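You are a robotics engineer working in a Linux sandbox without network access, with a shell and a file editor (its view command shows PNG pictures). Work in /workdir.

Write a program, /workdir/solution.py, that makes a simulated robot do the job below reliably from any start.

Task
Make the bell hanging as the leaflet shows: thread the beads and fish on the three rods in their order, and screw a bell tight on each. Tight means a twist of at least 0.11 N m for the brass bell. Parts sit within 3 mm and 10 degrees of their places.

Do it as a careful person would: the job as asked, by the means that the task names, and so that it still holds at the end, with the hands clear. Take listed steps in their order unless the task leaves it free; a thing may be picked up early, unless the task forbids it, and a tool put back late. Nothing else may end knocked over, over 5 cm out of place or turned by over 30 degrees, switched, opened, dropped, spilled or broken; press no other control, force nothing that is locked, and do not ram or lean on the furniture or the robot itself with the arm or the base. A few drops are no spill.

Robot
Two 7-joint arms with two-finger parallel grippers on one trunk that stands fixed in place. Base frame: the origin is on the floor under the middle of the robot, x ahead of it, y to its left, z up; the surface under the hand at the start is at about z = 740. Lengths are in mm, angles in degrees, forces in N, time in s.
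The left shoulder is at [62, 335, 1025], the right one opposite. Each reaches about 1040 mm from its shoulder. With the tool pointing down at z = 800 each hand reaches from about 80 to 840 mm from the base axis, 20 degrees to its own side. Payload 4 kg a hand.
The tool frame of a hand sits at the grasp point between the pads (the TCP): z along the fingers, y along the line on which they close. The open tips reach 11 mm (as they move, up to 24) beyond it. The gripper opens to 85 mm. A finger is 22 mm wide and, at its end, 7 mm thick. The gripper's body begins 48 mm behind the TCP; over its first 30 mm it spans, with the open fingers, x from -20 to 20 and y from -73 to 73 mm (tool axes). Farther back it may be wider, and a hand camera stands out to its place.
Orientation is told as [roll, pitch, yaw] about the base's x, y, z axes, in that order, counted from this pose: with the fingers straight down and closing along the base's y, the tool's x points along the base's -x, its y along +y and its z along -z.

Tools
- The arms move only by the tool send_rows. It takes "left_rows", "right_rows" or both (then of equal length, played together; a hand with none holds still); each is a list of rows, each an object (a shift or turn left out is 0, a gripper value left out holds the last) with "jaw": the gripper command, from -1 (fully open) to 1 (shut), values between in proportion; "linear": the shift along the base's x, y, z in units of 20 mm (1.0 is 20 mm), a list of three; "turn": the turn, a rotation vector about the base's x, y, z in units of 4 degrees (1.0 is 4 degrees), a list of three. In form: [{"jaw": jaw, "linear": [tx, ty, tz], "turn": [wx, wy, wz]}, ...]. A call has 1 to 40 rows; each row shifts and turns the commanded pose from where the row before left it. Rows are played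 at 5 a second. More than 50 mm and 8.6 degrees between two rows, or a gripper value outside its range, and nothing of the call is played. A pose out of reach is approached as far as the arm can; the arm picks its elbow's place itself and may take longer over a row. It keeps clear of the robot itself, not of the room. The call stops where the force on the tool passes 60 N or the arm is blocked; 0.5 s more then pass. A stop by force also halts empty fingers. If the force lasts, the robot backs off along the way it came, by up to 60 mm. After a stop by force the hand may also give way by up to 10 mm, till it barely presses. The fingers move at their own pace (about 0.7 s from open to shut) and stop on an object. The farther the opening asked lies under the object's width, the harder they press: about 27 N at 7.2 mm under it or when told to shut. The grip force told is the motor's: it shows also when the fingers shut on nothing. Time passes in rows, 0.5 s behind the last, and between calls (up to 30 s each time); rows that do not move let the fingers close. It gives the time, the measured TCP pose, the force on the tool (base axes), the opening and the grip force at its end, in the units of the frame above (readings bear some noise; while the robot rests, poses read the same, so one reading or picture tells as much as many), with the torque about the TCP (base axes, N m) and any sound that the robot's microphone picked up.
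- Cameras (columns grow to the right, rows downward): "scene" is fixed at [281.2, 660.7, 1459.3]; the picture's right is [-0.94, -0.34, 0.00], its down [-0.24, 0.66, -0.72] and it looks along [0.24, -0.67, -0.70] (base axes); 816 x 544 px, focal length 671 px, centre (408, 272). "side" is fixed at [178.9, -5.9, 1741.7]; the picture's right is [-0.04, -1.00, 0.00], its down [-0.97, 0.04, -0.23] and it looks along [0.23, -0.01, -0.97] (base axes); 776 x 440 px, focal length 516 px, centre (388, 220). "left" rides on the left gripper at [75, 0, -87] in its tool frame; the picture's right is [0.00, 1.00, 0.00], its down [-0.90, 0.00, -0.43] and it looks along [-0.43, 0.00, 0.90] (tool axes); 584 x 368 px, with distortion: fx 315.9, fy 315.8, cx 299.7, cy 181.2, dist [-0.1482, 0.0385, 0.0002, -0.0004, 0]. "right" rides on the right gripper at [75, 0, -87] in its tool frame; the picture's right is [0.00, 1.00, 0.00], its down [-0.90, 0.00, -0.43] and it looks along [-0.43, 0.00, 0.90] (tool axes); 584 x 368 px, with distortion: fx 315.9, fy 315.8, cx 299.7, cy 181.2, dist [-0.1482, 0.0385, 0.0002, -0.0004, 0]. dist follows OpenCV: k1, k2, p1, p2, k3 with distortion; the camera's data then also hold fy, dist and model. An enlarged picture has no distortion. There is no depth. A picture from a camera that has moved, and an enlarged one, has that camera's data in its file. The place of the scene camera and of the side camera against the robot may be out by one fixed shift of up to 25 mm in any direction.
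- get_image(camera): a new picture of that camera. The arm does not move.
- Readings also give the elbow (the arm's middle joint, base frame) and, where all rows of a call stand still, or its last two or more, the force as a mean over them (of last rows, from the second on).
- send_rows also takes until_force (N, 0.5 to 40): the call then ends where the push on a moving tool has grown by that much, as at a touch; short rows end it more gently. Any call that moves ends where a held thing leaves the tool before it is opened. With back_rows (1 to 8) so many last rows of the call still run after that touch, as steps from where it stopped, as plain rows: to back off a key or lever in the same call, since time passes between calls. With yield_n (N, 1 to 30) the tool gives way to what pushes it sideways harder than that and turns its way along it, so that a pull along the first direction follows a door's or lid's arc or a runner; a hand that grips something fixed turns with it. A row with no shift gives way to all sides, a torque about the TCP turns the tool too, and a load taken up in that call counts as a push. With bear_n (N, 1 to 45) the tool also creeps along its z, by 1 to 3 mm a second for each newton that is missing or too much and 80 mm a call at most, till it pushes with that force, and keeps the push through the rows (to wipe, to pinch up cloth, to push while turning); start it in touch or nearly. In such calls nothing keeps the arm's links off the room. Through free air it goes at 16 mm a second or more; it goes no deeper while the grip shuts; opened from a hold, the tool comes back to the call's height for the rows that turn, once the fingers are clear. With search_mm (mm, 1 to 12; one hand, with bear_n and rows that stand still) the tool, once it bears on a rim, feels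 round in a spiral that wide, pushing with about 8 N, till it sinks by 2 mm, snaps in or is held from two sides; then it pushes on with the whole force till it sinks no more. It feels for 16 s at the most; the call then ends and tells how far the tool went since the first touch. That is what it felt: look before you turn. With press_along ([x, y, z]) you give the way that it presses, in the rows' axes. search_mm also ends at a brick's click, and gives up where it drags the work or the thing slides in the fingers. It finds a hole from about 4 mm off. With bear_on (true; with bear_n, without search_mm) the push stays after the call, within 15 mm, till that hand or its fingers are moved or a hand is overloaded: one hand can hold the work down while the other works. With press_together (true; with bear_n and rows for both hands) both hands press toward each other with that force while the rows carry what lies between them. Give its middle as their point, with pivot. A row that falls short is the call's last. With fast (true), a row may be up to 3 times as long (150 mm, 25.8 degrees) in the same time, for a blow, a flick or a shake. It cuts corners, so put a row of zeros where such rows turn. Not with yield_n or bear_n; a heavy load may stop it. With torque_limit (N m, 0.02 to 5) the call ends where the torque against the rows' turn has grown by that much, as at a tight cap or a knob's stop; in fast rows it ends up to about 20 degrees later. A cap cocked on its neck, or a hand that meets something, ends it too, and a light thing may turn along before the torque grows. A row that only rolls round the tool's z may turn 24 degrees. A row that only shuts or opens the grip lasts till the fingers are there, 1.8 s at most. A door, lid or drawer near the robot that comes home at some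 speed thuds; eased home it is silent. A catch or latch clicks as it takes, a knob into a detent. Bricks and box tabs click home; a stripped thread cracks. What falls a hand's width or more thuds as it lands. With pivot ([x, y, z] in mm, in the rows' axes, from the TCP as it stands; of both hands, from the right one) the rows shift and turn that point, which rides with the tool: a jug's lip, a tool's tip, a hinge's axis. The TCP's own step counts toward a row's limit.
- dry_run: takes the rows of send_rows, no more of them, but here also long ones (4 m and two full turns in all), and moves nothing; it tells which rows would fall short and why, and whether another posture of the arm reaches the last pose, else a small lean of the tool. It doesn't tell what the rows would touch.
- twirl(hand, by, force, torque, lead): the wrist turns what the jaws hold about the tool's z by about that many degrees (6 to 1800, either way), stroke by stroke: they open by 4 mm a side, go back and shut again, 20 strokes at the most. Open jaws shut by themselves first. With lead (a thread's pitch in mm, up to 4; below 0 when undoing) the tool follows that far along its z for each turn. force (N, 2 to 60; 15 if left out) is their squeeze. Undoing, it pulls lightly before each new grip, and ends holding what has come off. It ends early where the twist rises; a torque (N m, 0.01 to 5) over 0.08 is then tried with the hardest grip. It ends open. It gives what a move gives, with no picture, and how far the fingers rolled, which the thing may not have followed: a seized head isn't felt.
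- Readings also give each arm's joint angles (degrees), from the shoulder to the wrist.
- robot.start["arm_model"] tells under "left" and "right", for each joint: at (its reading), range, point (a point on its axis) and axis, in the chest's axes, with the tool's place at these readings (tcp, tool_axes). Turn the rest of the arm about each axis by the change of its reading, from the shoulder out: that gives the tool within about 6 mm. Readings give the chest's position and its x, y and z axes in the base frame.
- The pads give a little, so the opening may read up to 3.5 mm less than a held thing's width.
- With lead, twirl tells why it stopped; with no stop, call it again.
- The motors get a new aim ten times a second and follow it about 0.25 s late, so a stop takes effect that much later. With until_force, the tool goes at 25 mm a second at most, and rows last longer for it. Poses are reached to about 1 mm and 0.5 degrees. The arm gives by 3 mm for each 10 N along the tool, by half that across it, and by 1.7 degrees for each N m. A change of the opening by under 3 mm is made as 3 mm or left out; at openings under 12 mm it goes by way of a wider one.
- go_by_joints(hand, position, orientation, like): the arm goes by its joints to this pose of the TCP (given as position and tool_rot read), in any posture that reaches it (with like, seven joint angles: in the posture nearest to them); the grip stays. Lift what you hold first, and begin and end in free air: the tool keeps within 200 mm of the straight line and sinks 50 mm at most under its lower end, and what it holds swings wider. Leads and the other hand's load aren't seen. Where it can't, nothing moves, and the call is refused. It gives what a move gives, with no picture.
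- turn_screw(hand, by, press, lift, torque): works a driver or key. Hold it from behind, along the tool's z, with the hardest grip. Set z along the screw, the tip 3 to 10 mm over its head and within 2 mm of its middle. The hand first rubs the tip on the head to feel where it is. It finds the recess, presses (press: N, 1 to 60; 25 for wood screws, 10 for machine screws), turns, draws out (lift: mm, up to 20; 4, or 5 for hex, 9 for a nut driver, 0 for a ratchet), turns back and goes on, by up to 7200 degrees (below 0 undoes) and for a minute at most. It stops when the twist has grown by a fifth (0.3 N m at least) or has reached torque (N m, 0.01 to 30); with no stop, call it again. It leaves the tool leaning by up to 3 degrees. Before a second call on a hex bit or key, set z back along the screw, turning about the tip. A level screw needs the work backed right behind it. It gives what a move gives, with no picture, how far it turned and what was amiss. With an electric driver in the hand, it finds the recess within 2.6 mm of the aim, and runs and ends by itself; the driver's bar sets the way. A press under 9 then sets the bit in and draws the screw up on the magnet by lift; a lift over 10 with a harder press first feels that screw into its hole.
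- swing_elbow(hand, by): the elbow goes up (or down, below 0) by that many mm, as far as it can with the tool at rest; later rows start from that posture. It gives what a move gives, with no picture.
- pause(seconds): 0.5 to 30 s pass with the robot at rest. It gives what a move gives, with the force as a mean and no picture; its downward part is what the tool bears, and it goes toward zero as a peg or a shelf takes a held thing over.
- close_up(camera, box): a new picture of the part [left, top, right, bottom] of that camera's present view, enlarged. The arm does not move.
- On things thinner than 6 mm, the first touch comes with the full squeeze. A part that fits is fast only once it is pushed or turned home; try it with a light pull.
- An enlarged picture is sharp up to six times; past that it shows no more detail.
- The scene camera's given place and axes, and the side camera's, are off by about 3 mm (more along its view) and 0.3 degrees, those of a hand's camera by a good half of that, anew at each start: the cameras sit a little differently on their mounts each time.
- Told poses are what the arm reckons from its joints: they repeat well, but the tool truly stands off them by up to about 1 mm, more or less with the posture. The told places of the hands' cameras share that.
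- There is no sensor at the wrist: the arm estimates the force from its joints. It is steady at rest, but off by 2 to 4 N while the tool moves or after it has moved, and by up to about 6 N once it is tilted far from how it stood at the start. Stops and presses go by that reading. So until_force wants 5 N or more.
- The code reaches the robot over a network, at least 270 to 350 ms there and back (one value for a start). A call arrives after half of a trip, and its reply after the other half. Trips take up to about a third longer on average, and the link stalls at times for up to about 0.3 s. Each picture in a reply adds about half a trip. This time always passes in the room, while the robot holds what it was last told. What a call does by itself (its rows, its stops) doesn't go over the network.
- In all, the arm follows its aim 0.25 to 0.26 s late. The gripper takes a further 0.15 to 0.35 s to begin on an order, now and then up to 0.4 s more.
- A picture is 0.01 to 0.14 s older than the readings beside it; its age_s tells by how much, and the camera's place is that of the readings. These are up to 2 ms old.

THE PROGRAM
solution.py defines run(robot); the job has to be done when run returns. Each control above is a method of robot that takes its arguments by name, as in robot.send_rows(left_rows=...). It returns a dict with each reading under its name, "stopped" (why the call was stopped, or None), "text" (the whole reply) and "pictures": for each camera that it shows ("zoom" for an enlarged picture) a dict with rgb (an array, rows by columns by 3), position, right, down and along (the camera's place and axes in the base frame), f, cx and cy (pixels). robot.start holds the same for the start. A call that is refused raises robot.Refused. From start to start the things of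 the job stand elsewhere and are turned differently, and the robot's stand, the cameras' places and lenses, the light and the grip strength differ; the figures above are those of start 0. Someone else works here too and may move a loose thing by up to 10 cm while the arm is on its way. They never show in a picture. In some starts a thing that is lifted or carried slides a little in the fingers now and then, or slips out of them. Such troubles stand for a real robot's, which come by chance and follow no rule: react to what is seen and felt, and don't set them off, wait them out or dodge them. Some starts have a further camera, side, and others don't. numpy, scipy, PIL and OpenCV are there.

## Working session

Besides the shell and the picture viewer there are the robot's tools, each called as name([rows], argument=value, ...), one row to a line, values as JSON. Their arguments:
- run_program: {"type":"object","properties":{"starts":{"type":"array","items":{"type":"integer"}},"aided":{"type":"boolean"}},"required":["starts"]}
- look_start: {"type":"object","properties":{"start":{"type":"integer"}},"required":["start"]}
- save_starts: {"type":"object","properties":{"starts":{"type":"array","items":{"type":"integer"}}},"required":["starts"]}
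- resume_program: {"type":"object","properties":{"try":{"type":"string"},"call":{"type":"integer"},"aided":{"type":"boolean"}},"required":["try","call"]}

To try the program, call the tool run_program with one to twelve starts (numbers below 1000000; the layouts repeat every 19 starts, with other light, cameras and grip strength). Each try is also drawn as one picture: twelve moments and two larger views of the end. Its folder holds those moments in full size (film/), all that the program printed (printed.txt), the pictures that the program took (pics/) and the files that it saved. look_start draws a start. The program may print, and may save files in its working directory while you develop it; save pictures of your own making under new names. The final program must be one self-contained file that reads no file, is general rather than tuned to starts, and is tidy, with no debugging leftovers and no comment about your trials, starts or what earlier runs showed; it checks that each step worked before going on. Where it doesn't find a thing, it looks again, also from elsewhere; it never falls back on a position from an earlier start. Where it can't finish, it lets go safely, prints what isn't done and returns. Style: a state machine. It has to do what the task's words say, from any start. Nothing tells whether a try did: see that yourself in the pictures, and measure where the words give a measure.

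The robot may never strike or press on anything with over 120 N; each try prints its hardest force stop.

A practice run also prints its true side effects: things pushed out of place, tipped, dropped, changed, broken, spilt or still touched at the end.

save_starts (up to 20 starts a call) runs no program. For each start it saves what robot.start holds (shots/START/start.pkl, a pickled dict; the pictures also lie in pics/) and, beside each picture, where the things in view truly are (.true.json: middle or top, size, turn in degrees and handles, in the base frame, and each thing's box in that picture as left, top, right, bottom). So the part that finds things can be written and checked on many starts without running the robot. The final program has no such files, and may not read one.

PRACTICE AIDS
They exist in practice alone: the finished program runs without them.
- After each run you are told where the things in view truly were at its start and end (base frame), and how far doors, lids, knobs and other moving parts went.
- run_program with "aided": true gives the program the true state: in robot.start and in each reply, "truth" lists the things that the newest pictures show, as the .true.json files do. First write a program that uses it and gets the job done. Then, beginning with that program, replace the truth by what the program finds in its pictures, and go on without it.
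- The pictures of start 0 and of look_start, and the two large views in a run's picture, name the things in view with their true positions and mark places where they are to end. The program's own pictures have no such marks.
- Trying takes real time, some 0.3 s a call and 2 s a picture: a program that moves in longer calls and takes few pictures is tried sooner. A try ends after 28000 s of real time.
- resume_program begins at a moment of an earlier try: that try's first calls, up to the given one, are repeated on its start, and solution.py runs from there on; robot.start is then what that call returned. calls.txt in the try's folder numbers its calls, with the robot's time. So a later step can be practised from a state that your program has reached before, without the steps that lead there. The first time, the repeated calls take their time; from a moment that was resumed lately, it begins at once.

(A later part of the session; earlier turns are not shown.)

```bash
cd /workdir; cat src/p3_find.py src/p3b_bench.py
```

```text
# ---------------------------------------------------------------- finding things

PAINT_HUES = {"red": (-12, 10), "orange": (11, 24), "gold": (23, 64), "green": (85, 165), "blue": (205, 240)}
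LEAST_SATURATION = np.array([(20, 0.42), (26, 0.58), (38, 0.58), (48, 0.45), (56, 0.36), (85, 0.33),
                             (165, 0.33), (205, 0.40)]).T     # by hue: highest where bare wood lies
KINDS = {"red bead": (BEAD, "red"), "yellow bead": (BEAD, "gold"), "white bead": (BEAD, "white"),
         "green fish": (FISH, "green"), "orange fish": (FISH, "orange"), "blue fish": (FISH, "blue"),
         "bell": (BELL, "gold")}
MAT_TINT = np.array([0.94, 1.0, 1.06])


def colour_maps(view, mat=None):
    """For each colour, how like it each pixel is: from -1 to 1, and 0 where the view is hidden.

    The mat, given by its corners, sets the white balance and the measure of what is dark.
    """
    rgb, dark = cv2.GaussianBlur(view.rgb, (0, 0), 0.8), 0.3
    on_mat = np.zeros_like(view.clear)
    if mat is not None:
        view.paint(on_mat, mat, 1)
    pixels = rgb[(on_mat & view.clear) > 0][::5]
    pixels = pixels[np.ptp(pixels, axis=1) < 0.3 * pixels.max(1)]
    if len(pixels) > 800:
        grey = np.median(pixels, axis=0) / MAT_TINT
        dark = grey.mean()
        rgb = rgb * np.clip(dark / grey, 0.85, 1.18).astype(np.float32)
    hue, saturation, value = cv2.split(cv2.cvtColor(rgb, cv2.COLOR_RGB2HSV))
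    scale, maps = view.scale(view.on_level(view.centre, MAT_Z)), {}
    vivid = (saturation - np.interp(hue, *LEAST_SATURATION)) / 0.08
    speck = cv2.getStructuringElement(cv2.MORPH_ELLIPSE, (2 * int(2 * scale) + 1,) * 2)
    for name, (first, last) in PAINT_HUES.items():
        in_range = ((last - first) / 2 - np.abs(wrap(hue - (first + last) / 2))) / 3
        maps[name] = cv2.morphologyEx(np.minimum(vivid, in_range).astype(np.float32), cv2.MORPH_CLOSE, speck)
    light, pale = (value / dark - 1.45) / 0.2, rgb.min(2)
    ground = cv2.morphologyEx(pale, cv2.MORPH_OPEN, np.ones((int(30 * scale),) * 2))
    maps["paper"] = np.minimum(light, (0.17 - saturation) / 0.04)
    maps["white"] = np.minimum(maps["paper"], ((pale - ground) / (ground + 0.1) - 0.2) / 0.1)
    maps["wood"] = np.minimum(light, np.maximum(saturation - 0.25, value - 0.9) / 0.05)
    maps["dark"] = np.minimum(-light, (0.3 - saturation) / 0.05)
    return {name: (np.clip(m, -1, 1) * view.clear).astype(np.float32) for name, m in maps.items()}


class Plan:
    """A map of the table from above: rows run along x, columns along y."""

    def __init__(self, low, high, cell):
        self.low, self.cell = np.array(low[:2], float), cell
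        self.size = tuple(np.ceil((np.array(high[:2]) - self.low) / cell).astype(int))

    def places(self, z):
        rows, columns = np.indices(self.size) * self.cell
        return np.dstack([rows + self.low[0], columns + self.low[1], np.full(self.size, z)])

    def index(self, points):
        cells = np.round((np.asarray(points)[..., :2] - self.low) / self.cell).astype(int)
        return tuple(np.moveaxis(np.clip(cells, 0, np.array(self.size) - 1), -1, 0))

    def footprint(self, points):
        mask = np.zeros(self.size, np.uint8)
        corners = (points[:, 1::-1] - self.low[::-1]) / self.cell
        cv2.fillConvexPoly(mask, cv2.convexHull(np.round(16 * corners).astype(np.int32)), 1, shift=4)
        return mask > 0

    def mosaic(self, views, maps, z):
        """The mean of the views' maps over the level z."""
        places, total, count = self.places(z), 0.0, 1e-6
        for view, likeness in zip(views, maps):
            uv = view.project(places)
            total, count = total + sample(likeness, uv) * view.shows(uv), count + view.shows(uv)
        return (total / count).astype(np.float32)

    def best_place(self, likeness, inner, outer, z, yaws):
        """Where the patch inner lies on the colour, with the rest of outer off it, and how well (to 1)."""
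        half = self.cell * np.ceil(np.linalg.norm(outer, axis=1).max() / self.cell)
        around = Plan([-half, -half], [half + self.cell] * 2, self.cell)
        best = (-np.inf, None)
        for yaw in yaws:
            R = turn(Z, yaw)
            inside = around.footprint(inner @ R.T)
            rim = around.footprint(outer @ R.T) & ~inside
            kernel = (inside / inside.sum() - rim / rim.sum()) / 2
            scores = cv2.filter2D(likeness, -1, kernel.astype(np.float32), borderType=cv2.BORDER_CONSTANT)
            _, score, _, (column, row) = cv2.minMaxLoc(scores)
            if score > best[0]:
                best = (score, Pose(np.r_[self.low + self.cell * np.array([row, column]), z], R))
        return best[1], best[0]


@dataclass(eq=False)
class Part:
    kind: str
    pose: Pose
    share: float = 0.0
    merit: float = 0.0
    views: int = 0
    failures: int = 0

    @property
    def shape(self):
        return KINDS[self.kind][0]

    @property
    def paint(self):
        return KINDS[self.kind][1]

    def points(self):
        return self.pose.to_base(self.shape.points)

    def tilt(self):
        return angle(self.pose.R[:, 2], Z)

    def fitted(self, views, doubt, **options):
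        """This part, moved onto its edges in the views."""
        pose, found = fit([self.shape], self.pose, views, doubt, **options)
        return replace(self, pose=pose, share=found.share(), merit=found.merit(), views=len(views))

    def overlaps(self, other):
        """Whether the two are sightings of the same thing."""
        apart = np.linalg.norm((self.pose.p - other.pose.p)[:2])
        return self.paint == other.paint and apart < (17 if self.shape is other.shape is BEAD else 24)

    def silhouette(self, view, grow=0.0):
        mask = np.zeros_like(view.clear)
        for piece in self.shape.pieces:
            view.paint(mask, self.pose.to_base(piece), 1, grow)
        return mask > 0

    def seen(self, view):
        """The share of it that lies in the open in this view."""
        return view.shows(view.project(self.points()[::7])).mean()

    def cover(self, view, maps):
        """The share of what shows of it that has its colour."""
        shown = self.silhouette(view) & (view.clear > 0)
        return (maps[self.paint][shown] > 0).sum() / max(shown.sum(), 1)

    def spill(self, view, maps):
        """The share of its near surroundings that has its colour too."""
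        around = self.silhouette(view, 6.0) & ~self.silhouette(view, 2.0) & (view.clear > 0)
        return (maps["paper" if self.paint == "white" else self.paint][around] > 0).sum() / max(around.sum(), 1)


def attitudes(shape):
    """The ways in which a part can lie, each with the pieces of it that show its colour then."""
    yaws = [turn(Z, yaw) for yaw in range(0, 360, 15)]
    if shape is FISH:
        turns = yaws + [R @ turn(X, 90) for R in yaws]
    elif shape is BELL:
        turns = [np.eye(3), turn(X, 180)] + [R @ turn(X, tilt) for R in yaws for tilt in (68, 88)]
    else:
        turns = [np.eye(3)] + [R @ turn(X, 90) for R in yaws[:12:2]]
    mouth_only = [(np.eye(3), shape.pieces[-1:])] if shape is BELL else []    # its wall mirrors the mat
    return [(R, shape.pieces) for R in turns] + mouth_only


def rest_height(shape, R):
    return -(shape.points @ R[2]).min()


def guesses(view, likeness, seed, kind, level):
    """The part in each attitude, laid over the colour near the pixel seed, with the area (mm2) it gains."""
    shape, half, shift = KINDS[kind][0], 40, 22
    scale = view.scale(view.on_level(seed, level + 12))
    steps = np.arange(-half - shift, half + shift + 1) * scale
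    patch = sample(likeness, seed + np.dstack(np.meshgrid(steps, steps)))
    found = []
    for R, pieces in attitudes(shape):
        z = level + rest_height(shape, R)
        pose = Pose(view.on_level(seed, z), R)
        mask = np.zeros((2 * half + 1,) * 2, np.float32)
        for piece in pieces:
            corners = (view.project(pose.to_base(piece)) - seed) / scale + half
            cv2.fillConvexPoly(mask, cv2.convexHull(np.round(corners).astype(np.int32)), 1.0)
        _, area, _, place = cv2.minMaxLoc(cv2.matchTemplate(patch, mask, cv2.TM_CCORR))
        middle = view.on_level(seed + (np.array(place) - shift) * scale, z)
        found.append((area, Part(kind, Pose(middle, R))))
    return found


def distinct(parts, count):
    """The first few of these parts that differ plainly in kind or attitude."""
    def unlike(a, b):
        axes = (0, 2) if a.shape is FISH else (2,)
        return a.kind != b.kind or any(angle(a.pose.R[:, k], b.pose.R[:, k]) > 25 for k in axes)

    kept = []
    for part in parts:
        if len(kept) < count and all(unlike(part, other) for other in kept):
            kept.append(part)
    return kept


def spot(view, maps, level_at):
    """For each loose part that shows in the view, the likeliest ways to read it, the best first."""
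    found = []
    scale = view.scale(view.on_level(view.centre, MAT_Z))
    for paint in dict.fromkeys(paint for _, paint in KINDS.values()):
        likeness = maps[paint].copy()
        seeds = cv2.GaussianBlur(likeness, (0, 0), 3.5 * scale)
        for _ in range(12):
            _, strength, _, seed = cv2.minMaxLoc(seeds)
            if strength < 0.15:
                break
            cv2.circle(seeds, seed, int(18 * scale), -1.0, -1)
            level = level_at(view.on_level(seed, MAT_Z + 10))
            options = sorted((guess for kind in KINDS if KINDS[kind][1] == paint
                              for guess in guesses(view, likeness, np.array(seed, float), kind, level)),
                             key=lambda guess: -guess[0])
            parts = [part for area, part in options if area > max(0.55 * options[0][0], 70)]
            parts = distinct([part for part in parts if part.tilt() < 1][:1] + parts, 5)
            parts = sorted((part.fitted([view], (5, 5, 2, 5, 5, 10), reach=4, spacing=2.0) for part in parts),
                           key=lambda part: -part.merit)
            if parts and parts[0].merit > 0:
                taken = parts[0].silhouette(view, 4.0)
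                likeness[taken], seeds[taken] = -1.0, -1.0
                if parts[0].seen(view) > 0.6 and parts[0].spill(view, maps) < 0.25:
                    found.append([part for part in parts if part.merit > 0.3 * parts[0].merit])
    return found


def turned_to_hole(bead, view):
    """The bead, turned so that its hole lies on the darkest spot that it shows."""
    scale, middle = view.scale(bead.pose.p), view.project(bead.pose.p)
    steps = np.arange(-14, 14.1, 0.5)
    offsets = np.dstack(np.meshgrid(steps, steps))
    light = sample(view.tones, middle + offsets * scale)[..., 0] + 0.05
    pit = cv2.GaussianBlur(light, (0, 0), 2.5) / cv2.GaussianBlur(light, (0, 0), 7.0)
    within = np.linalg.norm(offsets, axis=2) < 7.0
    across = offsets[within][pit[within].argmin()] / 7.5
    axis = view.camera.R[:, :2] @ across + np.sqrt(1 - across @ across) * unit(view.camera.p - bead.pose.p)
    return replace(bead, pose=Pose(bead.pose.p, turn(swing(Z, axis))))


def measure(readings, eyes, views):
    """The reading of a part that several views bear out best, placed by all of them together.

    eyes tells from where each reading was made, as its depth along that ray is in doubt.
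    """
    spacing = 1.0 if views[-1].scale(readings[0].pose.p) > 2.5 else 2.0
    doubt, rises = ((5, 5, 5, 12, 12, 10), (0, -5, 5, -10, 10)) if len(views) > 1 else ((5, 5, 1, 8, 8, 10), (0,))
    parts = []
    for part in readings:
        ray = part.pose.p - eyes[part]
        pose = max((part.pose.shifted(rise * ray / ray[2]) for rise in rises),
                   key=lambda pose: match([part.shape], pose, views, 1.5, 2.0).share())
        parts.append(Part(part.kind, pose).fitted(views, doubt, spacing=spacing))
    best = max(parts, key=lambda part: part.merit)
    if best.shape is BEAD:
        turned = turned_to_hole(best, views[-1]).fitted(views, doubt, reach=2, spacing=spacing)
        best = max(best, turned, key=lambda part: part.merit)
    return best
# ---------------------------------------------------------------- what is known of the table

def levelled(pose, z):
    return Pose(pose.p, turn(Z, heading(pose.R[:, 0]))).at_height(z)


def find_bar(view):
    """The bar's pose from a view of the whole table, or None."""
    plan = Plan((150, -600), (1000, 600), 3.0)
    red = plan.mosaic([view], [colour_maps(view)["red"]], BAR_Z)
    pose, score = plan.best_place(red, rectangle(BAR_SIZE), rectangle(BAR_SIZE, 15), BAR_Z, range(-88, 90, 4))
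    pose, found = fit([BAR, *ROD_SHAPES.values()], pose, [view], (10, 10, *FLAT, 4), reach=8, spacing=3)
    return levelled(pose, BAR_Z) if score > 0.5 and found.share() > 0.35 else None


class Bench:
    """The bar, what stands round it, the loose parts, and the parts on the rods."""

    def __init__(self, bar):
        self.bar, self.holder = bar, bar.at_height(HOLDER_Z)
        self.mat, self.leaflet, self.strips = None, None, []
        self.loose, self.stacks = [], {rod: [] for rod in RODS}
        self.plan = Plan(bar.p - [450, 650, 0], bar.p + [450, 650, 0], 1.0)

    def find_fixtures(self, views):
        """Finds the mat, the peg strips and the leaflet, which the last view faces; tells whether all showed."""
        self.holder = self.bar.at_height(HOLDER_Z)
        beside_bar = self.bar.at_height(MAT_Z).to_base(rectangle((220, 420)))
        maps = [colour_maps(view, beside_bar) for view in views]
        plan = Plan(self.bar.p - [400, 520, 0], self.bar.p + [400, 520, 0], 3.0)
        yaw, scores = heading(self.bar.R[:, 0]), []

        def mosaic(colour, z):
            return plan.mosaic(views, [m[colour] for m in maps], z)

        def find_plate(likeness, size, z, yaws):
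            pose, score = plan.best_place(likeness, rectangle(size), rectangle(size, 15), z, yaws)
            scores.append(score)
            pose = fit([plate(size)], pose, views, (5, 5, *FLAT, 3), reach=6, spacing=4)[0]
            return levelled(pose, z)

        self.mat = find_plate(mosaic("dark", MAT_Z), MAT_SIZE, MAT_Z, yaw + np.arange(-10, 11, 2))
        wood = mosaic("wood", STRIP_Z)
        wood[~plan.footprint(self.mat.to_base(rectangle(MAT_SIZE, -6)))] = -1
        self.strips = []
        for size, _, _ in STRIPS:
            self.strips.append(find_plate(wood, size, STRIP_Z, range(-88, 90, 4)))
            wood[plan.footprint(self.strips[-1].to_base(rectangle(size, 10)))] = -1
        lean = turn(Y, LEAFLET_LEAN - 90)
        z = LEAFLET_Z + (lean @ DRAWING_PLACE)[2]
        ink = plan.mosaic(views[-1:], [np.max([maps[-1][paint] for paint in PAINT_HUES], axis=0)], z)
        ink[self.mat.to_local(plan.places(z))[..., 0] < MAT_SIZE[0] / 2 + 20] = 0
        drawing, _ = plan.best_place(ink, rectangle(DRAWING_SIZE), rectangle(DRAWING_SIZE, 15), z,
                                     yaw + np.arange(-30, 31, 2))
        sheet = fit([plate(DRAWING_SIZE)], Pose(drawing.p, drawing.R @ lean), views, (8, 8, *FLAT, 3),
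                    drawing.R, reach=6, spacing=4)[0] @ Pose(-DRAWING_PLACE)
        self.leaflet, found = fit([LEAFLET], sheet, views, (5, 5, 2, 0.01, 3, 2), drawing.R, reach=6, spacing=5)
        return min(*scores, found.share()) > 0.35

    def level_at(self, point):
        """The height of what lies under a loose part at this place."""
        floors = [(pose, size, STRIP_Z) for pose, (size, _, _) in zip(self.strips, STRIPS)]
        floors += [(self.holder, HOLDER_SIZE, HOLDER_Z), (self.mat, np.add(MAT_SIZE, 2 * MAT_RIM), MAT_Z)]
        for pose, size, z in floors:
            if np.all(np.abs(pose.to_local(point)[:2]) < np.array(size) / 2 + 1):
                return z
        return TABLE_Z

    def rod_tip(self, rod):
        y, length = RODS[rod]
        return self.bar.to_base([0, y, length])

    def seat(self, rod, shape, place=None):
        """Where a part belongs at this place on the rod (else on top), with a fish's head to the left."""
        height = sum(2 * part.shape.half_height for part in self.stacks[rod][:place]) + shape.half_height
        return self.bar @ Pose(np.array([0, RODS[rod][0], height]), turn(Z, -90))

    def threaded(self):
        return [part for stack in self.stacks.values() for part in stack]

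    def skews(self):
        """For each fish on the rods, the topmost first: its rod, its place there, and how far it is turned."""
        return [(rod, place, wrap(heading(part.pose.R[:, 0]) - heading(self.bar.R[:, 0]) + 90))
                for rod, stack in self.stacks.items() for place, part in reversed(list(enumerate(stack)))
                if part.shape is FISH]

    def move_bar(self, bar):
        for part in self.threaded():
            part.pose = bar @ self.bar.inverse() @ part.pose
        self.bar = bar

    def bare_rod(self, rod):
        """What stands out of the rod over its parts."""
        filled = sum(2 * part.shape.half_height for part in self.stacks[rod])
        return rod_shape(*RODS[rod], min(filled, RODS[rod][1] - 2))

    def sight_bar(self, view, rods):
        """Where the bar is by this view of it and of these rods with their parts; it may have been nudged."""
        def fitted(x, y, yaw):
            start = self.bar @ Pose(np.array([x, y, 0.0]), turn(Z, yaw))
            return fit([BAR, *work], start, [view], (3, 3, 0.5, 0.2, 0.2, 1.5), reach=4)

        work, onto_bar = [], self.bar.inverse()
        for rod in rods:
            pieces = [(onto_bar @ part.pose).to_base(piece) for part in self.stacks[rod] for piece in part.shape.pieces]
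            work.append(Shape("work", self.bare_rod(rod).pieces + pieces))
        tries = [fitted(0, 0, 0)]
        if match(work, tries[0][0], [view], 0.6).share() < 0.35:
            tries += [fitted(*offset) for offset in product((-7, 0, 7), (-14, -7, 0, 7, 14), (-4, 0, 4))]
        return max(tries, key=lambda attempt: attempt[1].merit())[0]

    def sight_tip(self, rod, view):
        """Where the rod's tip is by this close view, or None if it isn't near its place. The bar follows it."""
        bar, found = fit([self.bare_rod(rod)], self.sight_bar(view, [rod]), [view], (0.7, 0.7, 0.3, 0.1, 0.1, 0.1),
                         reach=1.5, spacing=0.5)
        if found.share() < 0.5:
            return None
        self.move_bar(levelled(bar, BAR_Z))
        return bar.to_base([0, *RODS[rod]])

    def sight_part(self, rod, place, view):
        """Measures how far a part on a rod is turned and how high it stands; tells whether it is there."""
        part = self.stacks[rod][place]
        seat = self.seat(rod, part.shape, place)
        seen = part.fitted([view], (0.7, 0.7, 2, 1, 1, 15))
        if part.shape is FISH and seen.share < 0.6:
            turned = (Part(part.kind, seat @ Pose(0 * Z, turn(Z, yaw))) for yaw in range(0, 360, 12))
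            seen = max(seen, *(other.fitted([view], (0.7, 0.7, 1, 1, 1, 15)) for other in turned),
                       key=lambda other: other.merit)
        if seen.share < 0.35 or seen.cover(view, self.colours(view)) < 0.33:
            return False
        height = seen.pose.p[2] if part.shape is BELL else seat.p[2]
        part.pose = levelled(Pose(seat.p, seen.pose.R), height)
        return True

    def solids(self, without):
        """All that stands on the table, but for the leaflet and the given parts, as convex sets of points."""
        yield self.bar.to_base(block(np.add(BAR_SIZE, (0, 32)), 20))
        yield self.holder.to_base(rectangle(HOLDER_SIZE))
        yield from (self.bar.to_base(rod.points) for rod in ROD_SHAPES.values())
        if self.mat:
            yield self.mat.to_base(rectangle(MAT_SIZE, MAT_RIM))
        for pose, (size, pegs, height) in zip(self.strips, STRIPS):
            yield pose.to_base(rectangle(size))
            yield from (pose.to_base(ring(2.2, height, 8) + x * X) for x in pegs)
        for part in self.loose + self.threaded():
            if part not in without:
                yield from map(part.pose.to_base, part.shape.pieces)

    def colours(self, view):
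        return colour_maps(view, self.mat.to_base(rectangle(MAT_SIZE)))

    def hide_work(self, view):
        """Hides what could pass for a loose part: the work itself and the leaflet's drawings."""
        view.hide(self.bar.to_base(block(np.add(BAR_SIZE, (0, 32)), 20, 2)))
        view.hide(self.leaflet.to_base(LEAFLET.points), 2)
        for rod in ROD_SHAPES.values():
            view.hide(self.bar.to_base(rod.points), 2)
        for part in self.threaded():
            view.hide(part.points(), 3)

    def update(self, views):
        """Brings the loose parts in line with new views."""
        holder, sightings, covers = self.holder.to_base(block(HOLDER_SIZE, 21, 2)), [], {}
        for view in views:
            self.hide_work(view)
            maps = self.colours(view)
            view.paint(maps["white"], holder, 0.0)
            sightings += [(readings, view) for readings in spot(view, maps, self.level_at)]
            for part in self.loose:
                if part.seen(view) > 0.6:
                    covers[part] = max(covers.get(part, 0.0), part.cover(view, maps))
        self.loose = [part for part in self.loose if covers.get(part, 1.0) > 0.25]
        sightings.sort(key=lambda sighting: -sighting[0][0].merit)
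        while sightings:
            first = sightings[0][0][0]
            eyes = {part: view.camera.p for readings, view in sightings if first.overlaps(readings[0])
                    for part in readings}
            sightings = [sighting for sighting in sightings if not first.overlaps(sighting[0][0])]
            showing = [view for view in views if first.seen(view) > 0.6]
            part = measure(distinct(eyes, 4), eyes, showing)
            known = [old for old in self.loose if part.overlaps(old)]
            if len(showing) == 1 and any(old.views > 1 and old.fitted(showing, STILL).merit > 0.8 * part.merit
                                         for old in known):
                continue
            near_mat = np.all(np.abs(self.mat.to_local(part.pose.p)[:2]) < np.array(MAT_SIZE) / 2 + 190)
            if near_mat and part.share > 0.38:
                part.failures = max((old.failures for old in known), default=0)
                self.loose = [old for old in self.loose if old not in known] + [part]


class Terrain:
    """How high things stand over each place of the table, widened by several margins."""

    FINGER_MARGINS, TRAVEL_MARGIN = (5, 3, 1), 15
    TRAVEL_FLOOR = MAT_Z + 36       # a loose part may have been moved to anywhere

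    def __init__(self, bench, without=()):
        self.plan = bench.plan
        heights = np.full(self.plan.size, TABLE_Z, np.float32)
        for points in bench.solids(without):
            np.maximum(heights, points[:, 2].max(), out=heights, where=self.plan.footprint(points))
        if bench.leaflet:
            sheet = bench.leaflet.shifted(3 * bench.leaflet.R[:, 2])
            under = self.plan.footprint(sheet.to_base(rectangle(LEAFLET_SIZE, 6) + LEAFLET_SIZE[0] / 2 * X))
            rise = (sheet.p - self.plan.places(0.0)[under]) @ sheet.R[:, 2] / sheet.R[2, 2]
            heights[under] = np.maximum(heights[under], rise)
        self.bare = heights
        self.heights = {m: cv2.dilate(heights, cv2.getStructuringElement(cv2.MORPH_ELLIPSE, (2 * m + 1,) * 2))
                        for m in self.FINGER_MARGINS}
        self.heights[self.TRAVEL_MARGIN] = cv2.dilate(np.maximum(heights, self.TRAVEL_FLOOR),
                                                      np.ones((2 * self.TRAVEL_MARGIN + 1,) * 2))

    def clearance(self, points, margin):
        """How far the points could sink before they touch."""
        return float((points[:, 2] - self.heights[margin][self.plan.index(points)]).min())

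    def room(self, tool, opening, width):
        """The margin that the fingers keep beside things at this pose; 0 where the hand does not fit."""
        fingers, body = map(tool.to_base, hand_points(opening, width))
        margin = next((m for m in self.FINGER_MARGINS if self.clearance(fingers, m) >= 2), 0)
        return margin if margin and self.clearance(body, 3) >= 3 else 0

    def raised_clear(self, tool, points):
        """The tool pose, raised if its points (tool frame) would come close to anything."""
        return tool.shifted(max(0.0, 8 - self.clearance(tool.to_base(points), 5)) * Z)

    def free_spots(self, near, count):
        """Bare places on the mat: the roomy ones near that point first."""
        room = cv2.distanceTransform((np.abs(self.bare - MAT_Z) < 1).astype(np.uint8), cv2.DIST_L2, 3)
        places = self.plan.places(MAT_Z)
        worth = np.where(room > 24, np.minimum(room, 70) - 0.1 * np.linalg.norm(places - near, axis=2), -np.inf)
        spots = []
        while len(spots) < count and np.isfinite(worth.max()):
            row, column = np.unravel_index(worth.argmax(), worth.shape)
            spots.append(places[row, column])
            worth[max(row - 40, 0):row + 40, max(column - 40, 0):column + 40] = -np.inf
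        return spots
```

```bash
cd /workdir; cat src/p4_arm.py src/p5_plan.py
```

```text
# ---------------------------------------------------------------- the arms

class Blocked(Exception):
    """A move did not get where it was meant to."""


class OutOfReach(Blocked):
    """The arm has no way to a pose."""


class Dropped(Exception):
    """The part has left the fingers."""


class Kinematics:
    """The arm's joints, to tell beforehand which poses it reaches and in what posture."""

    EASY = np.array([0.0, 20.0, -25.0, 85.0, 10.0, 80.0, 0.0])
    PULL = np.array([0.3, 0.3, 1.0, 0.0, 0.3, 0.3, 0.0])
    SPARE = np.array([10.0, 10.0, 10.0, 1.0, 10.0, 5.0, 15.0])

    def __init__(self, start, side):
        model = start["arm_model"][side]
        chest = Pose(np.array(start["chest position"]), np.array(start["chest axes"]).T)
        self.at = np.array(model["at"])
        self.low, self.high = np.array(model["range"]).T
        self.points = chest.to_base(model["point"])
        self.axes = unit(np.array(model["axis"]) @ chest.R.T)
        self.tool = chest @ Pose(np.array(model["tcp"]), np.array(model["tool_axes"]).T)
        self.shoulder = self.points[1]
        self.hand_length = np.linalg.norm(self.points[5] - self.tool.p)
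        self.span = (np.linalg.norm(self.points[3] - self.points[1])
                     + np.linalg.norm(self.points[5] - self.points[3]))
        self.roll_per_yaw = float(np.sign(self.axes[6] @ Z))

    def forward(self, q):
        moved = Pose(np.zeros(3))
        points, axes = np.empty((7, 3)), np.empty((7, 3))
        for i in range(7):
            points[i], axes[i] = moved.to_base(self.points[i]), moved.R @ self.axes[i]
            R = turn(axes[i], q[i] - self.at[i])
            moved = Pose(points[i] - R @ points[i], R) @ moved
        return moved @ self.tool, points, axes

    def stretch(self, pose):
        """The distance from shoulder to wrist at this tool pose."""
        return np.linalg.norm(pose.backed(self.hand_length).p - self.shoulder)

    def within_reach(self, pose):
        """The pose, moved level toward or away from the shoulder if the arm could not take it up."""
        wrist = pose.backed(self.hand_length).p - self.shoulder
        stretch = np.clip(np.linalg.norm(wrist), 290.0, self.span - 4)
        level = np.sqrt(max(stretch ** 2 - wrist[2] ** 2, 0.0)) * unit(wrist[:2])
        return pose.shifted(np.r_[level - wrist[:2], 0.0])

    def strain(self, pose):
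        """How near its limits the arm is at this pose: 0 at ease, infinite where it does not reach."""
        stretch = self.stretch(pose)
        q = self.solve(pose) if stretch < self.span - 2 else None
        if q is None:
            return np.inf
        return (max(0.0, stretch - self.span + 30) / 15 + max(0.0, 350 - stretch) / 40
                + max(0.0, abs(q[6]) - 125) / 15 + max(0.0, abs(q[5]) - 100) / 10 + max(0.0, 15 - q[5]) / 20)

    def solve(self, pose):
        """Joint angles for this tool pose in an easy posture, or None."""
        wrist = pose.backed(self.hand_length).p
        if not 250 < self.stretch(pose) < self.span + 5 or wrist[0] < 150:
            return None
        q = self.EASY.copy()
        q[0] = np.sign(self.axes[0] @ Z) * heading(wrist - self.shoulder) - 15
        yaw_error = pose.lean_and_yaw()[1] - self.forward(q)[0].lean_and_yaw()[1]
        q[6] = self.roll_per_yaw * wrap(yaw_error)
        low, high = self.low + self.SPARE, self.high - self.SPARE
        for _ in range(40):
            tool, points, axes = self.forward(q)
            error = np.r_[pose.p - tool.p, 4 * turn_of(pose.R @ tool.R.T)]
            J = np.r_[np.radians(np.cross(axes, tool.p - points)).T, 4 * axes.T]
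            q[6] = wrap(q[6])
            inside = np.clip(q, low + 4, high - 4)
            cramped = (inside != q) & (np.arange(7) != 3)
            pull = 1e-3 * np.where(cramped, 30.0, self.PULL) + 1e-4
            aim = np.where(cramped, inside, np.where(self.PULL > 0, self.EASY, q))
            step = np.linalg.solve(J.T @ J + np.diag(pull), J.T @ error + pull * (aim - q))
            q += step * min(1.0, 25.0 / np.abs(step).max())
            q[3] = max(q[3], self.low[3])
            if np.abs(step).max() < 0.2:
                break
        fits = np.linalg.norm(error) < 2.5 and np.all((q > low) & (q < high))
        return q if fits else None


class Arm:
    """One arm with its gripper and camera."""

    def __init__(self, robot, side):
        self.robot, self.side, self.sign = robot, side, 1 if side == "left" else -1
        self.joints = Kinematics(robot.start, side)
        self.lens = robot.start["pictures"][side]
        self.take(robot.start, resync=True)
        axes = np.array([self.lens[name] for name in ("right", "down", "along")], float).T
        self.mount = self.pose.inverse() @ Pose(np.array(self.lens["position"], float), axes)
        self.load = np.zeros((0, 3))

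    def take(self, reply, resync=False):
        """Keeps the readings of a reply."""
        self.reply = reply
        R = Rotation.from_euler("xyz", self.reading("tool_rot"), degrees=True).as_matrix()
        self.pose = Pose(self.reading("position"), R @ TOOL_DOWN)
        self.q = self.reading("joint angles")
        self.gap = float(self.reading("finger_gap"))
        if resync or reply["stopped"]:
            self.aim = self.pose
        return reply["stopped"]

    def reading(self, name):
        return np.array(self.reply[f"{self.side}_{name}"], float)

    def rows(self, poses):
        return [{"linear": ((b.p - a.p) / 20).tolist(), "turn": (turn_of(b.R @ a.R.T) / 4).tolist()}
                for a, b in zip([self.aim] + poses, poses)]

    def send(self, rows, **options):
        stopped = self.take(self.robot.send_rows(**{f"{self.side}_rows": rows}, **options))
        if stopped and "left the tool" in stopped:
            raise Dropped
        return stopped

    def play(self, poses, **options):
        """Follows the poses; returns why the arm stopped early, or None."""
        for first in range(0, len(poses), 40):
            batch = poses[first:first + 40]
            rows = self.rows(batch)
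            self.aim = batch[-1]
            stopped = self.send(rows, **options)
            if not stopped and np.linalg.norm(self.pose.p - self.aim.p) > 4:
                stopped = self.send([{}] * 3)
            if not stopped and np.linalg.norm(self.pose.p - self.aim.p) > 6:
                self.aim, stopped = self.pose, "fell short"
            if stopped:
                return stopped
        return None

    def line(self, pose, step=25.0, **options):
        return self.play(between(self.aim, pose, step), **options)

    def settle(self, pose):
        """Goes to a nearby pose and takes out most of what the arm lands beside it."""
        stopped = self.line(pose)
        for _ in range(2):
            error = pose.p - self.pose.p
            if stopped or np.abs(error[:2]).max() < 0.4:
                break
            stopped = self.line(self.aim.shifted(0.6 * error))
        return stopped

    def set_gap(self, gap):
        return self.send([{"jaw": float(np.clip(1 - 2 * gap / 85.0, -1, 1))}])

    def twirl(self, degrees, torque):
        lead = float(np.copysign(THREAD_PITCH, degrees))
        return self.take(self.robot.twirl(hand=self.side, by=degrees, lead=lead, torque=torque), resync=True)

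    def points(self):
        """The hand as it stands, with what it holds, in the tool frame."""
        gap = 5 * round(self.gap / 5)
        return np.vstack([*hand_points(gap, gap), self.load])

    def route(self, goal, terrain):
        """Poses that lead to the goal: straight up, across just clear of the terrain, straight down."""
        q = self.joints.solve(goal)
        if q is None:
            raise OutOfReach("no posture there")
        short = wrap(goal.lean_and_yaw()[1] - self.aim.lean_and_yaw()[1])
        by_wrist = self.joints.roll_per_yaw * (q[6] - self.q[6])
        way = [self.aim] + between(self.aim, goal, 28, short + 360.0 * round((by_wrist - short) / 360.0))
        if terrain is not None:
            points, order = self.points(), np.arange(len(way))
            apart = np.abs(order[:, None] - order)
            for _ in range(2):
                way = [self.joints.within_reach(pose) for pose in way]
                need = np.array([pose.p[2] + 15 - terrain.clearance(pose.to_base(points), terrain.TRAVEL_MARGIN)
                                 for pose in way])
                floor = (need - 25 * np.maximum(apart - 1, 0)).max(1)
                way = [pose.at_height(max(pose.p[2], z)) for pose, z in zip(way, floor)]
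        way = [self.joints.within_reach(pose) for pose in way]
        poses = []
        for a, b in zip([self.aim] + way, way + [goal]):
            poses += between(a, b, 40) + [b] * (b is way[0] or b is way[-1] or b is goal)
        return poses

    def reaches(self, poses):
        """Whether the robot itself finds that it can follow the poses."""
        rows = self.rows(poses[::-1][::len(poses) // 40 + 1][::-1])
        return "fall short" not in self.robot.dry_run(**{f"{self.side}_rows": rows})["text"]

    def fly(self, goal, terrain):
        """Travels to the goal, by way of a fresh posture if the present one does not get there."""
        poses = self.route(goal, terrain)
        if not self.reaches(poses):
            self.go_home(terrain)
            poses = self.route(goal, terrain)
            if not self.reaches(poses):
                raise OutOfReach("no way there")
        stopped = self.play(poses)
        if not stopped and np.linalg.norm(self.pose.p - goal.p) > 2.5:
            self.aim = self.pose
            stopped = self.line(goal)
        if stopped:
            raise Blocked(stopped)

    def go_home(self, terrain=None):
        """Takes up an easy posture, high over this arm's side of the table."""
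        home = Pose(np.array([400.0, 280.0 * self.sign, 1100.0]), tool_turn(90 * self.sign))
        if terrain is not None:
            self.play(self.route(home, terrain))
        if self.pose.p[2] < 1000:
            self.line(self.joints.within_reach(self.pose.at_height(1050)), 40)
        easy = self.joints.solve(home)
        if not self.turn_joints(easy):      # a flipped wrist comes round only in small stages
            for q in np.linspace(self.q, easy, 10)[1:-1]:
                self.turn_joints(q)
            if not self.turn_joints(easy):
                raise Blocked("no way to an easy posture")

    def turn_joints(self, q):
        """Goes by the joints to this posture, with the hand kept high; tells whether the robot found a way."""
        pose = self.joints.forward(q)[0]
        angles = Rotation.from_matrix(pose.R @ TOOL_DOWN).as_euler("xyz", degrees=True)
        try:
            reply = self.robot.go_by_joints(hand=self.side, position=pose.at_height(max(pose.p[2], 1040)).p.tolist(),
                                            orientation=angles.tolist(), like=q.tolist())
        except self.robot.Refused:
            return False
        return not self.take(reply, resync=True)

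    def drifted(self):
        """Whether the arm has worked itself into a posture far from the easy one for its pose."""
        easy = self.joints.solve(self.pose)
        return easy is not None and np.abs(self.q - easy)[3:].max() > 35

    def park(self, terrain):
        self.fly(Pose(np.array([360.0, 480.0 * self.sign, 1080.0]), tool_turn(90 * self.sign)), terrain)

    def pose_to_see(self, point, distance, R, off_axis=(0.0, 0.0)):
        """The tool pose with axes R that has the point at that distance from the camera.

        off_axis is how far right and down of the picture's middle it is to show, in degrees.
        """
        ray = unit(np.r_[np.tan(np.radians(off_axis)), 1.0])
        return Pose(point - R @ self.mount.to_base(distance * ray), R)

    def picture(self, point=None, radius=None):
        """An enlarged picture that shows a ball around the point, or else the whole view."""
        height, width = self.lens["rgb"].shape[:2]
        box = np.array([0.0, 0.0, width, height])
        if point is not None:
            seen = (self.pose @ self.mount).to_local(point)
            x = seen[:2] / seen[2]
            k1, k2 = self.lens["dist"][:2]
            middle = (x * (1 + k1 * (x @ x) + k2 * (x @ x) ** 2) * self.lens["f"]
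                      + [self.lens["cx"], self.lens["cy"]])
            half = np.array([width / height, 1.0]) * np.clip(
                radius * self.lens["f"] / seen[2], height / 12, height / 2)
            middle = np.clip(middle, half, box[2:] - half)
            box = np.r_[middle - half, middle + half]
        picture = self.robot.close_up(camera=self.side, box=[int(round(b)) for b in box])["pictures"]["zoom"]
        return View(picture, self.pose, self.gap, self.mount)


# ---------------------------------------------------------------- choosing grips and places

MOST_LEAN = 55.0            # of the tool from the vertical
MOST_SLANT = 30.0           # of the tool from a part's hole, for threading
BELL_SEAT = 3.0             # a bell stands this much higher before it is screwed on
RELAY_COST = 9.0            # of setting a part down and taking it anew
STRAIGHTEDGE = 41.0         # the opening at which the finger tips meet a fish's head and tail
ROOM_COST = {5: 0.0, 3: 0.7, 1: 3.0, 0: np.inf}


@dataclass
class Hold:
    """How a part sits in the hand."""
    shape: Shape
    held: Pose               # the part in the tool frame
    width: float
    opening: float

    def upright(self):
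        """The same hold, with the end of the hole that faces the palm as the part's top where it has two."""
        if self.shape is BELL or self.held.R[2, 2] <= 0:
            return self
        return replace(self, held=Pose(self.held.p, self.held.R @ turn(X, 180)))

    def slant(self):
        return angle(self.held.R[:, 2], -Z)

    def tool_for(self, part_pose):
        return part_pose @ self.held.inverse()

    def hover(self, part_pose, tip):
        """The tool pose from which the camera sees the part and, just below and beside it, a rod's tip."""
        tool = self.tool_for(part_pose.at_height(tip[2] + self.shape.half_height + 12))
        overhang = (self.shape.points @ self.held.R[0]).max()
        return tool.shifted(-(overhang + 13) * unit(tool.R[:, 0] * [1, 1, 0]))

    def threadable(self):
        """Whether it can go on a rod as it is held; a fish has to be held by its sides."""
        return self.slant() < MOST_SLANT + 1 and abs(self.width - self.shape.width) < 1

    def least_fall(self, attitude):
        """How far over the mat the part is, in this attitude, when the hand is just clear of it."""
        tool = self.tool_for(Pose(rest_height(self.shape, attitude) * Z, attitude))
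        if angle(tool.R[:, 2], -Z) > MOST_LEAN:
            return np.inf
        fingers, body = (tool.to_base(points)[:, 2].min() for points in hand_points(self.opening, self.width))
        return max(0.5, 2.2 - fingers, 3.2 - body)

    def resting_attitude(self):
        """How the part can be set down from this hold, or None.

        If possible it stands, or leans so little that it rights itself; else it lies on its side.
        """
        excess = max(0.0, self.slant() - MOST_LEAN + 0.1)
        toward_upright = turn(unit(np.cross(-self.held.R[2], Z)), excess)
        if excess < (5 if self.shape is BELL else 18) and self.least_fall(toward_upright) < 5:
            return toward_upright
        on_side = turn(swing(unit(self.held.R[2] * [self.shape is not FISH, 1, 0]), -Z))
        return on_side if self.least_fall(on_side) < 6 else None


@dataclass
class Grip:
    arm: Arm
    part: Part
    rod: str                 # None for a part that is only to be moved out of the way
    tool: Pose
    hold: Hold
    cost: float


@dataclass
class Pinch:
    """A line along which the pads can close on a part, in the part's frame."""
    closing: np.ndarray
    width: float
    middle: np.ndarray
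    depths: tuple            # how far the tips may reach past the middle, the best first
    sides: tuple = (0, 3, -3, 6, -6)
    least_slant: float = 0.0


def pinches(shape):
    if shape is FISH:
        return [pinch for s in (1, -1) for pinch in (
            Pinch(s * Y, 14.0, 2 * X, (2, -1, -4, -7), (0, 4, -4, 9, -9)),
            Pinch(s * Z, 29.0, 0 * X, (5, 3, 1, -1.5, -3.5), (0, 5, -5, 11, -11, 16, -16)),
            Pinch(s * X, FISH_LENGTH, FISH_MIDDLE, (5, 3, 1, -1.5, -3.5), (0,), 65))]
    middle, depths = (9 * Z, (9, 6, 3)) if shape is BELL else (0 * Z, (5, 3.5, 2))
    return ([Pinch(s * Z, 2 * shape.half_height, 0 * Z, (5, 3, 1)) for s in (1, -1)]
            + [Pinch(turn(Z, a) @ Y, shape.width, middle, depths) for a in range(0, 360, 15)])


def approaches(part):
    """The ways in which the hand can come at the part, cheapest first: cost, tool axes (part frame), pinch."""
    found = []
    for pinch in pinches(part.shape):
        closing = pinch.closing
        for slant in range(-180, 180, 10) if abs(part.pose.R[2] @ closing) < 0.5 else ():
            along = turn(closing, slant) @ (Y if closing[2] else -Z)
            lean, off_hole = angle(part.pose.R @ along, -Z), angle(along, -Z)
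            if part.shape is not BELL:
                off_hole = min(off_hole, 180 - off_hole)
            if lean <= MOST_LEAN and off_hole >= pinch.least_slant:
                found.append((lean / 20 + off_hole / 14, np.c_[np.cross(closing, along), closing, along], pinch))
    return sorted(found, key=lambda approach: approach[0])


def holds(part, R, pinch):
    """The holds of one approach, cheapest first: cost, tool pose, hold.

    They differ by where the part comes to lie on the pads, and by the opening.
    """
    options = [(0.4 * (pinch.depths[0] - depth) + 0.25 * abs(side) + (11 - spare) / 3, depth, side, spare)
               for depth in pinch.depths for side in pinch.sides for spare in (11, 7)]
    for cost, depth, side, spare in sorted(options):
        tool = Pose(pinch.middle + R @ [side, 0, depth - tip_reach(pinch.width)], R)
        yield cost, part.pose @ tool, Hold(part.shape, tool.inverse(), pinch.width, pinch.width + spare).upright()


class Planner:
    """Chooses how to take a part, and how to stand the hand to thread it or set it down."""

    def __init__(self, bench, arms):
        self.bench, self.arms = bench, arms
        self.shunned = []        # arms, each with a tool pose at which a grip or a move has failed

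    @staticmethod
    def turning(arm, tool):
        """A small cost for turning the hand away from how it stands."""
        return np.linalg.norm(turn_of(tool.R @ arm.pose.R.T)) / 200

    def strain(self, arm, tool):
        """The arm's strain at this pose and on the last of the way there; infinite near a shunned pose."""
        if any(other is arm and np.linalg.norm(pose.p - tool.p) < 60
               and np.linalg.norm(turn_of(pose.R @ tool.R.T)) < 35 for other, pose in self.shunned):
            return np.inf
        return max(arm.joints.strain(tool), arm.joints.strain(tool.backed(60)))

    def threading(self, arm, hold, rod, terrain):
        """Where the part is to be let go on the rod, and the cost; None if it can't be threaded so."""
        hold = replace(hold, held=Pose(hold.held.p * [1, 0, 1], hold.held.R))
        seat = self.bench.seat(rod, hold.shape).shifted((BELL_SEAT if hold.shape is BELL else 0.8) * Z)
        tip = self.bench.rod_tip(rod)
        slide = tip[2] - seat.p[2] + hold.shape.half_height
        best = (None, np.inf)
        turned = [seat @ Pose(np.zeros(3), turn(Z, yaw)) for yaw in range(0, 1 if hold.shape is FISH else 360, 20)]
        for pose in sorted(turned, key=lambda pose: self.turning(arm, hold.tool_for(pose))):
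            tool = hold.tool_for(pose)
            cost = self.turning(arm, tool)
            if cost < best[1] - 0.2:
                rise = next((rise for rise in np.arange(0, max(slide - 12, 1), 3.0)
                             if terrain.room(tool.shifted(rise * Z), hold.opening, hold.width) >= 3), np.inf)
                cost += rise / 30
            if cost < best[1] - 0.2:
                cost += arm.joints.strain(tool.shifted((slide + 8) * Z))
            if cost < best[1] - 0.2:
                cost += arm.joints.strain(hold.hover(pose, tip)) / 2
            if cost < best[1] - 0.2:
                best = (pose.shifted(rise * Z), cost)
        return best

    def setting_down(self, arm, kind, hold, rod, terrain):
        """A pose for the part on a free spot of the mat, from where it can be taken on toward the rod, or None."""
        attitude = hold.resting_attitude()
        if attitude is None:
            return None
        fall, options = hold.least_fall(attitude), []
        for rank, spot in enumerate(terrain.free_spots(np.array([420.0, 0.0, MAT_Z]), 8)):
            for yaw in range(0, 360, 30):
                pose = Pose(spot + (rest_height(hold.shape, attitude) + fall) * Z, turn(Z, yaw) @ attitude)
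                tool = hold.tool_for(pose)
                cost = 0.5 * rank + self.turning(arm, tool) + ROOM_COST[terrain.room(tool, hold.opening, hold.width)]
                if np.isfinite(cost):
                    options.append((cost + self.strain(arm, tool), pose))
        poses = [pose for cost, pose in sorted(options, key=lambda option: option[0]) if np.isfinite(cost)]
        for pose in poses[:24:3] if rod else ():
            onward = self.grip(Part(kind, pose.shifted(-fall * Z)), rod, arm)
            if onward and onward.cost < (RELAY_COST if attitude[2, 2] > 0.5 else 2 * RELAY_COST + 3):
                return pose
        return poses[0] if poses else None

    def twirling(self, bell, busy_arm):
        """The arm and the tool pose for turning a bell: upright, or leaning the least that brings it in reach."""
        for lean, arm in product(np.arange(0, 6, 0.5), sorted(self.arms, key=lambda arm: arm is not busy_arm)):
            outward = unit((bell.pose.p - arm.joints.shoulder) * [1, 1, 0])
            R = turn(np.cross(outward, Z), lean) @ tool_turn(90 * arm.sign)
            tool = Pose(bell.pose.p + 9 * Z, R).backed(6)
            if np.isfinite(arm.joints.strain(tool.backed(25))):
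                return arm, tool
        raise OutOfReach("no arm gets over the bell")

    def straightening(self, rod, pose, busy_arm):
        """The arm, and its tool poses before and at the touch, that lay both finger tips on a fish's side.

        The fish, on this rod, is to end at that pose.
        """
        terrain, options = Terrain(self.bench, self.bench.stacks[rod]), []
        for lean, side, camera in product((55, 45), (1, -1), (1, -1)):
            R = tool_turn(90 * side * camera, camera * lean)
            edge = R @ [-11 * camera, 0, tip_reach(STRAIGHTEDGE)]
            tools = [pose @ Pose(FISH_MIDDLE - side * (FISH.width / 2 + away) * Y - edge, R) for away in (30, 0)]
            room = min(terrain.room(tool, STRAIGHTEDGE, STRAIGHTEDGE) for tool in tools)
            for arm in self.arms if room else ():
                cost = ROOM_COST[room] + max(map(arm.joints.strain, tools)) + (55 - lean) / 10 + (arm is not busy_arm)
                options.append((cost, arm, tools))
        cost, arm, tools = min(options, key=lambda option: option[0], default=(np.inf, None, None))
        if np.isinf(cost):
            raise OutOfReach("no hand gets at the fish")
        return arm, *tools

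    def grip(self, part, rod, busy_arm):
        """The cheapest grip that brings the part toward the rod (or to a free spot, with no rod), or None."""
        terrain, best, least, onward = Terrain(self.bench, [part]), None, np.inf, {}

        def onward_cost(arm, hold):
            axes = hold.held.R if hold.shape is FISH else hold.held.R[:, 2]
            key = (arm, hold.opening, *np.round(np.r_[hold.held.p, axes.ravel()], 1))
            if key not in onward:
                direct = self.threading(arm, hold, rod, terrain)[1] if rod and hold.threadable() else np.inf
                attitude = hold.resting_attitude()
                by_way_of_mat = np.inf if attitude is None else RELAY_COST * (1 if attitude[2, 2] > 0.5 else 2)
                onward[key] = min(direct, by_way_of_mat)
            return onward[key]

        for approach_cost, R, pinch in approaches(part):
            strains = {}
            for hold_cost, tool, hold in holds(part, R, pinch):
                if approach_cost + hold_cost + (0 if rod and hold.threadable() else RELAY_COST) > least:
                    break
                room = min(terrain.room(tool.backed(back), hold.opening, hold.width) for back in (0, 15, 35))
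                for arm in self.arms if room else ():
                    cost = (approach_cost + hold_cost + ROOM_COST[room] + self.turning(arm, tool)
                            + (arm is not busy_arm) + max(0.0, -arm.sign * tool.p[1] - 100) / 60)
                    if cost < least and arm not in strains:
                        strains[arm] = self.strain(arm, tool)
                    if cost < least and cost + strains[arm] < least:
                        cost += strains[arm] + onward_cost(arm, hold)
                        if cost < least:
                            best, least = Grip(arm, part, rod, tool, hold, cost), cost
        return best
```

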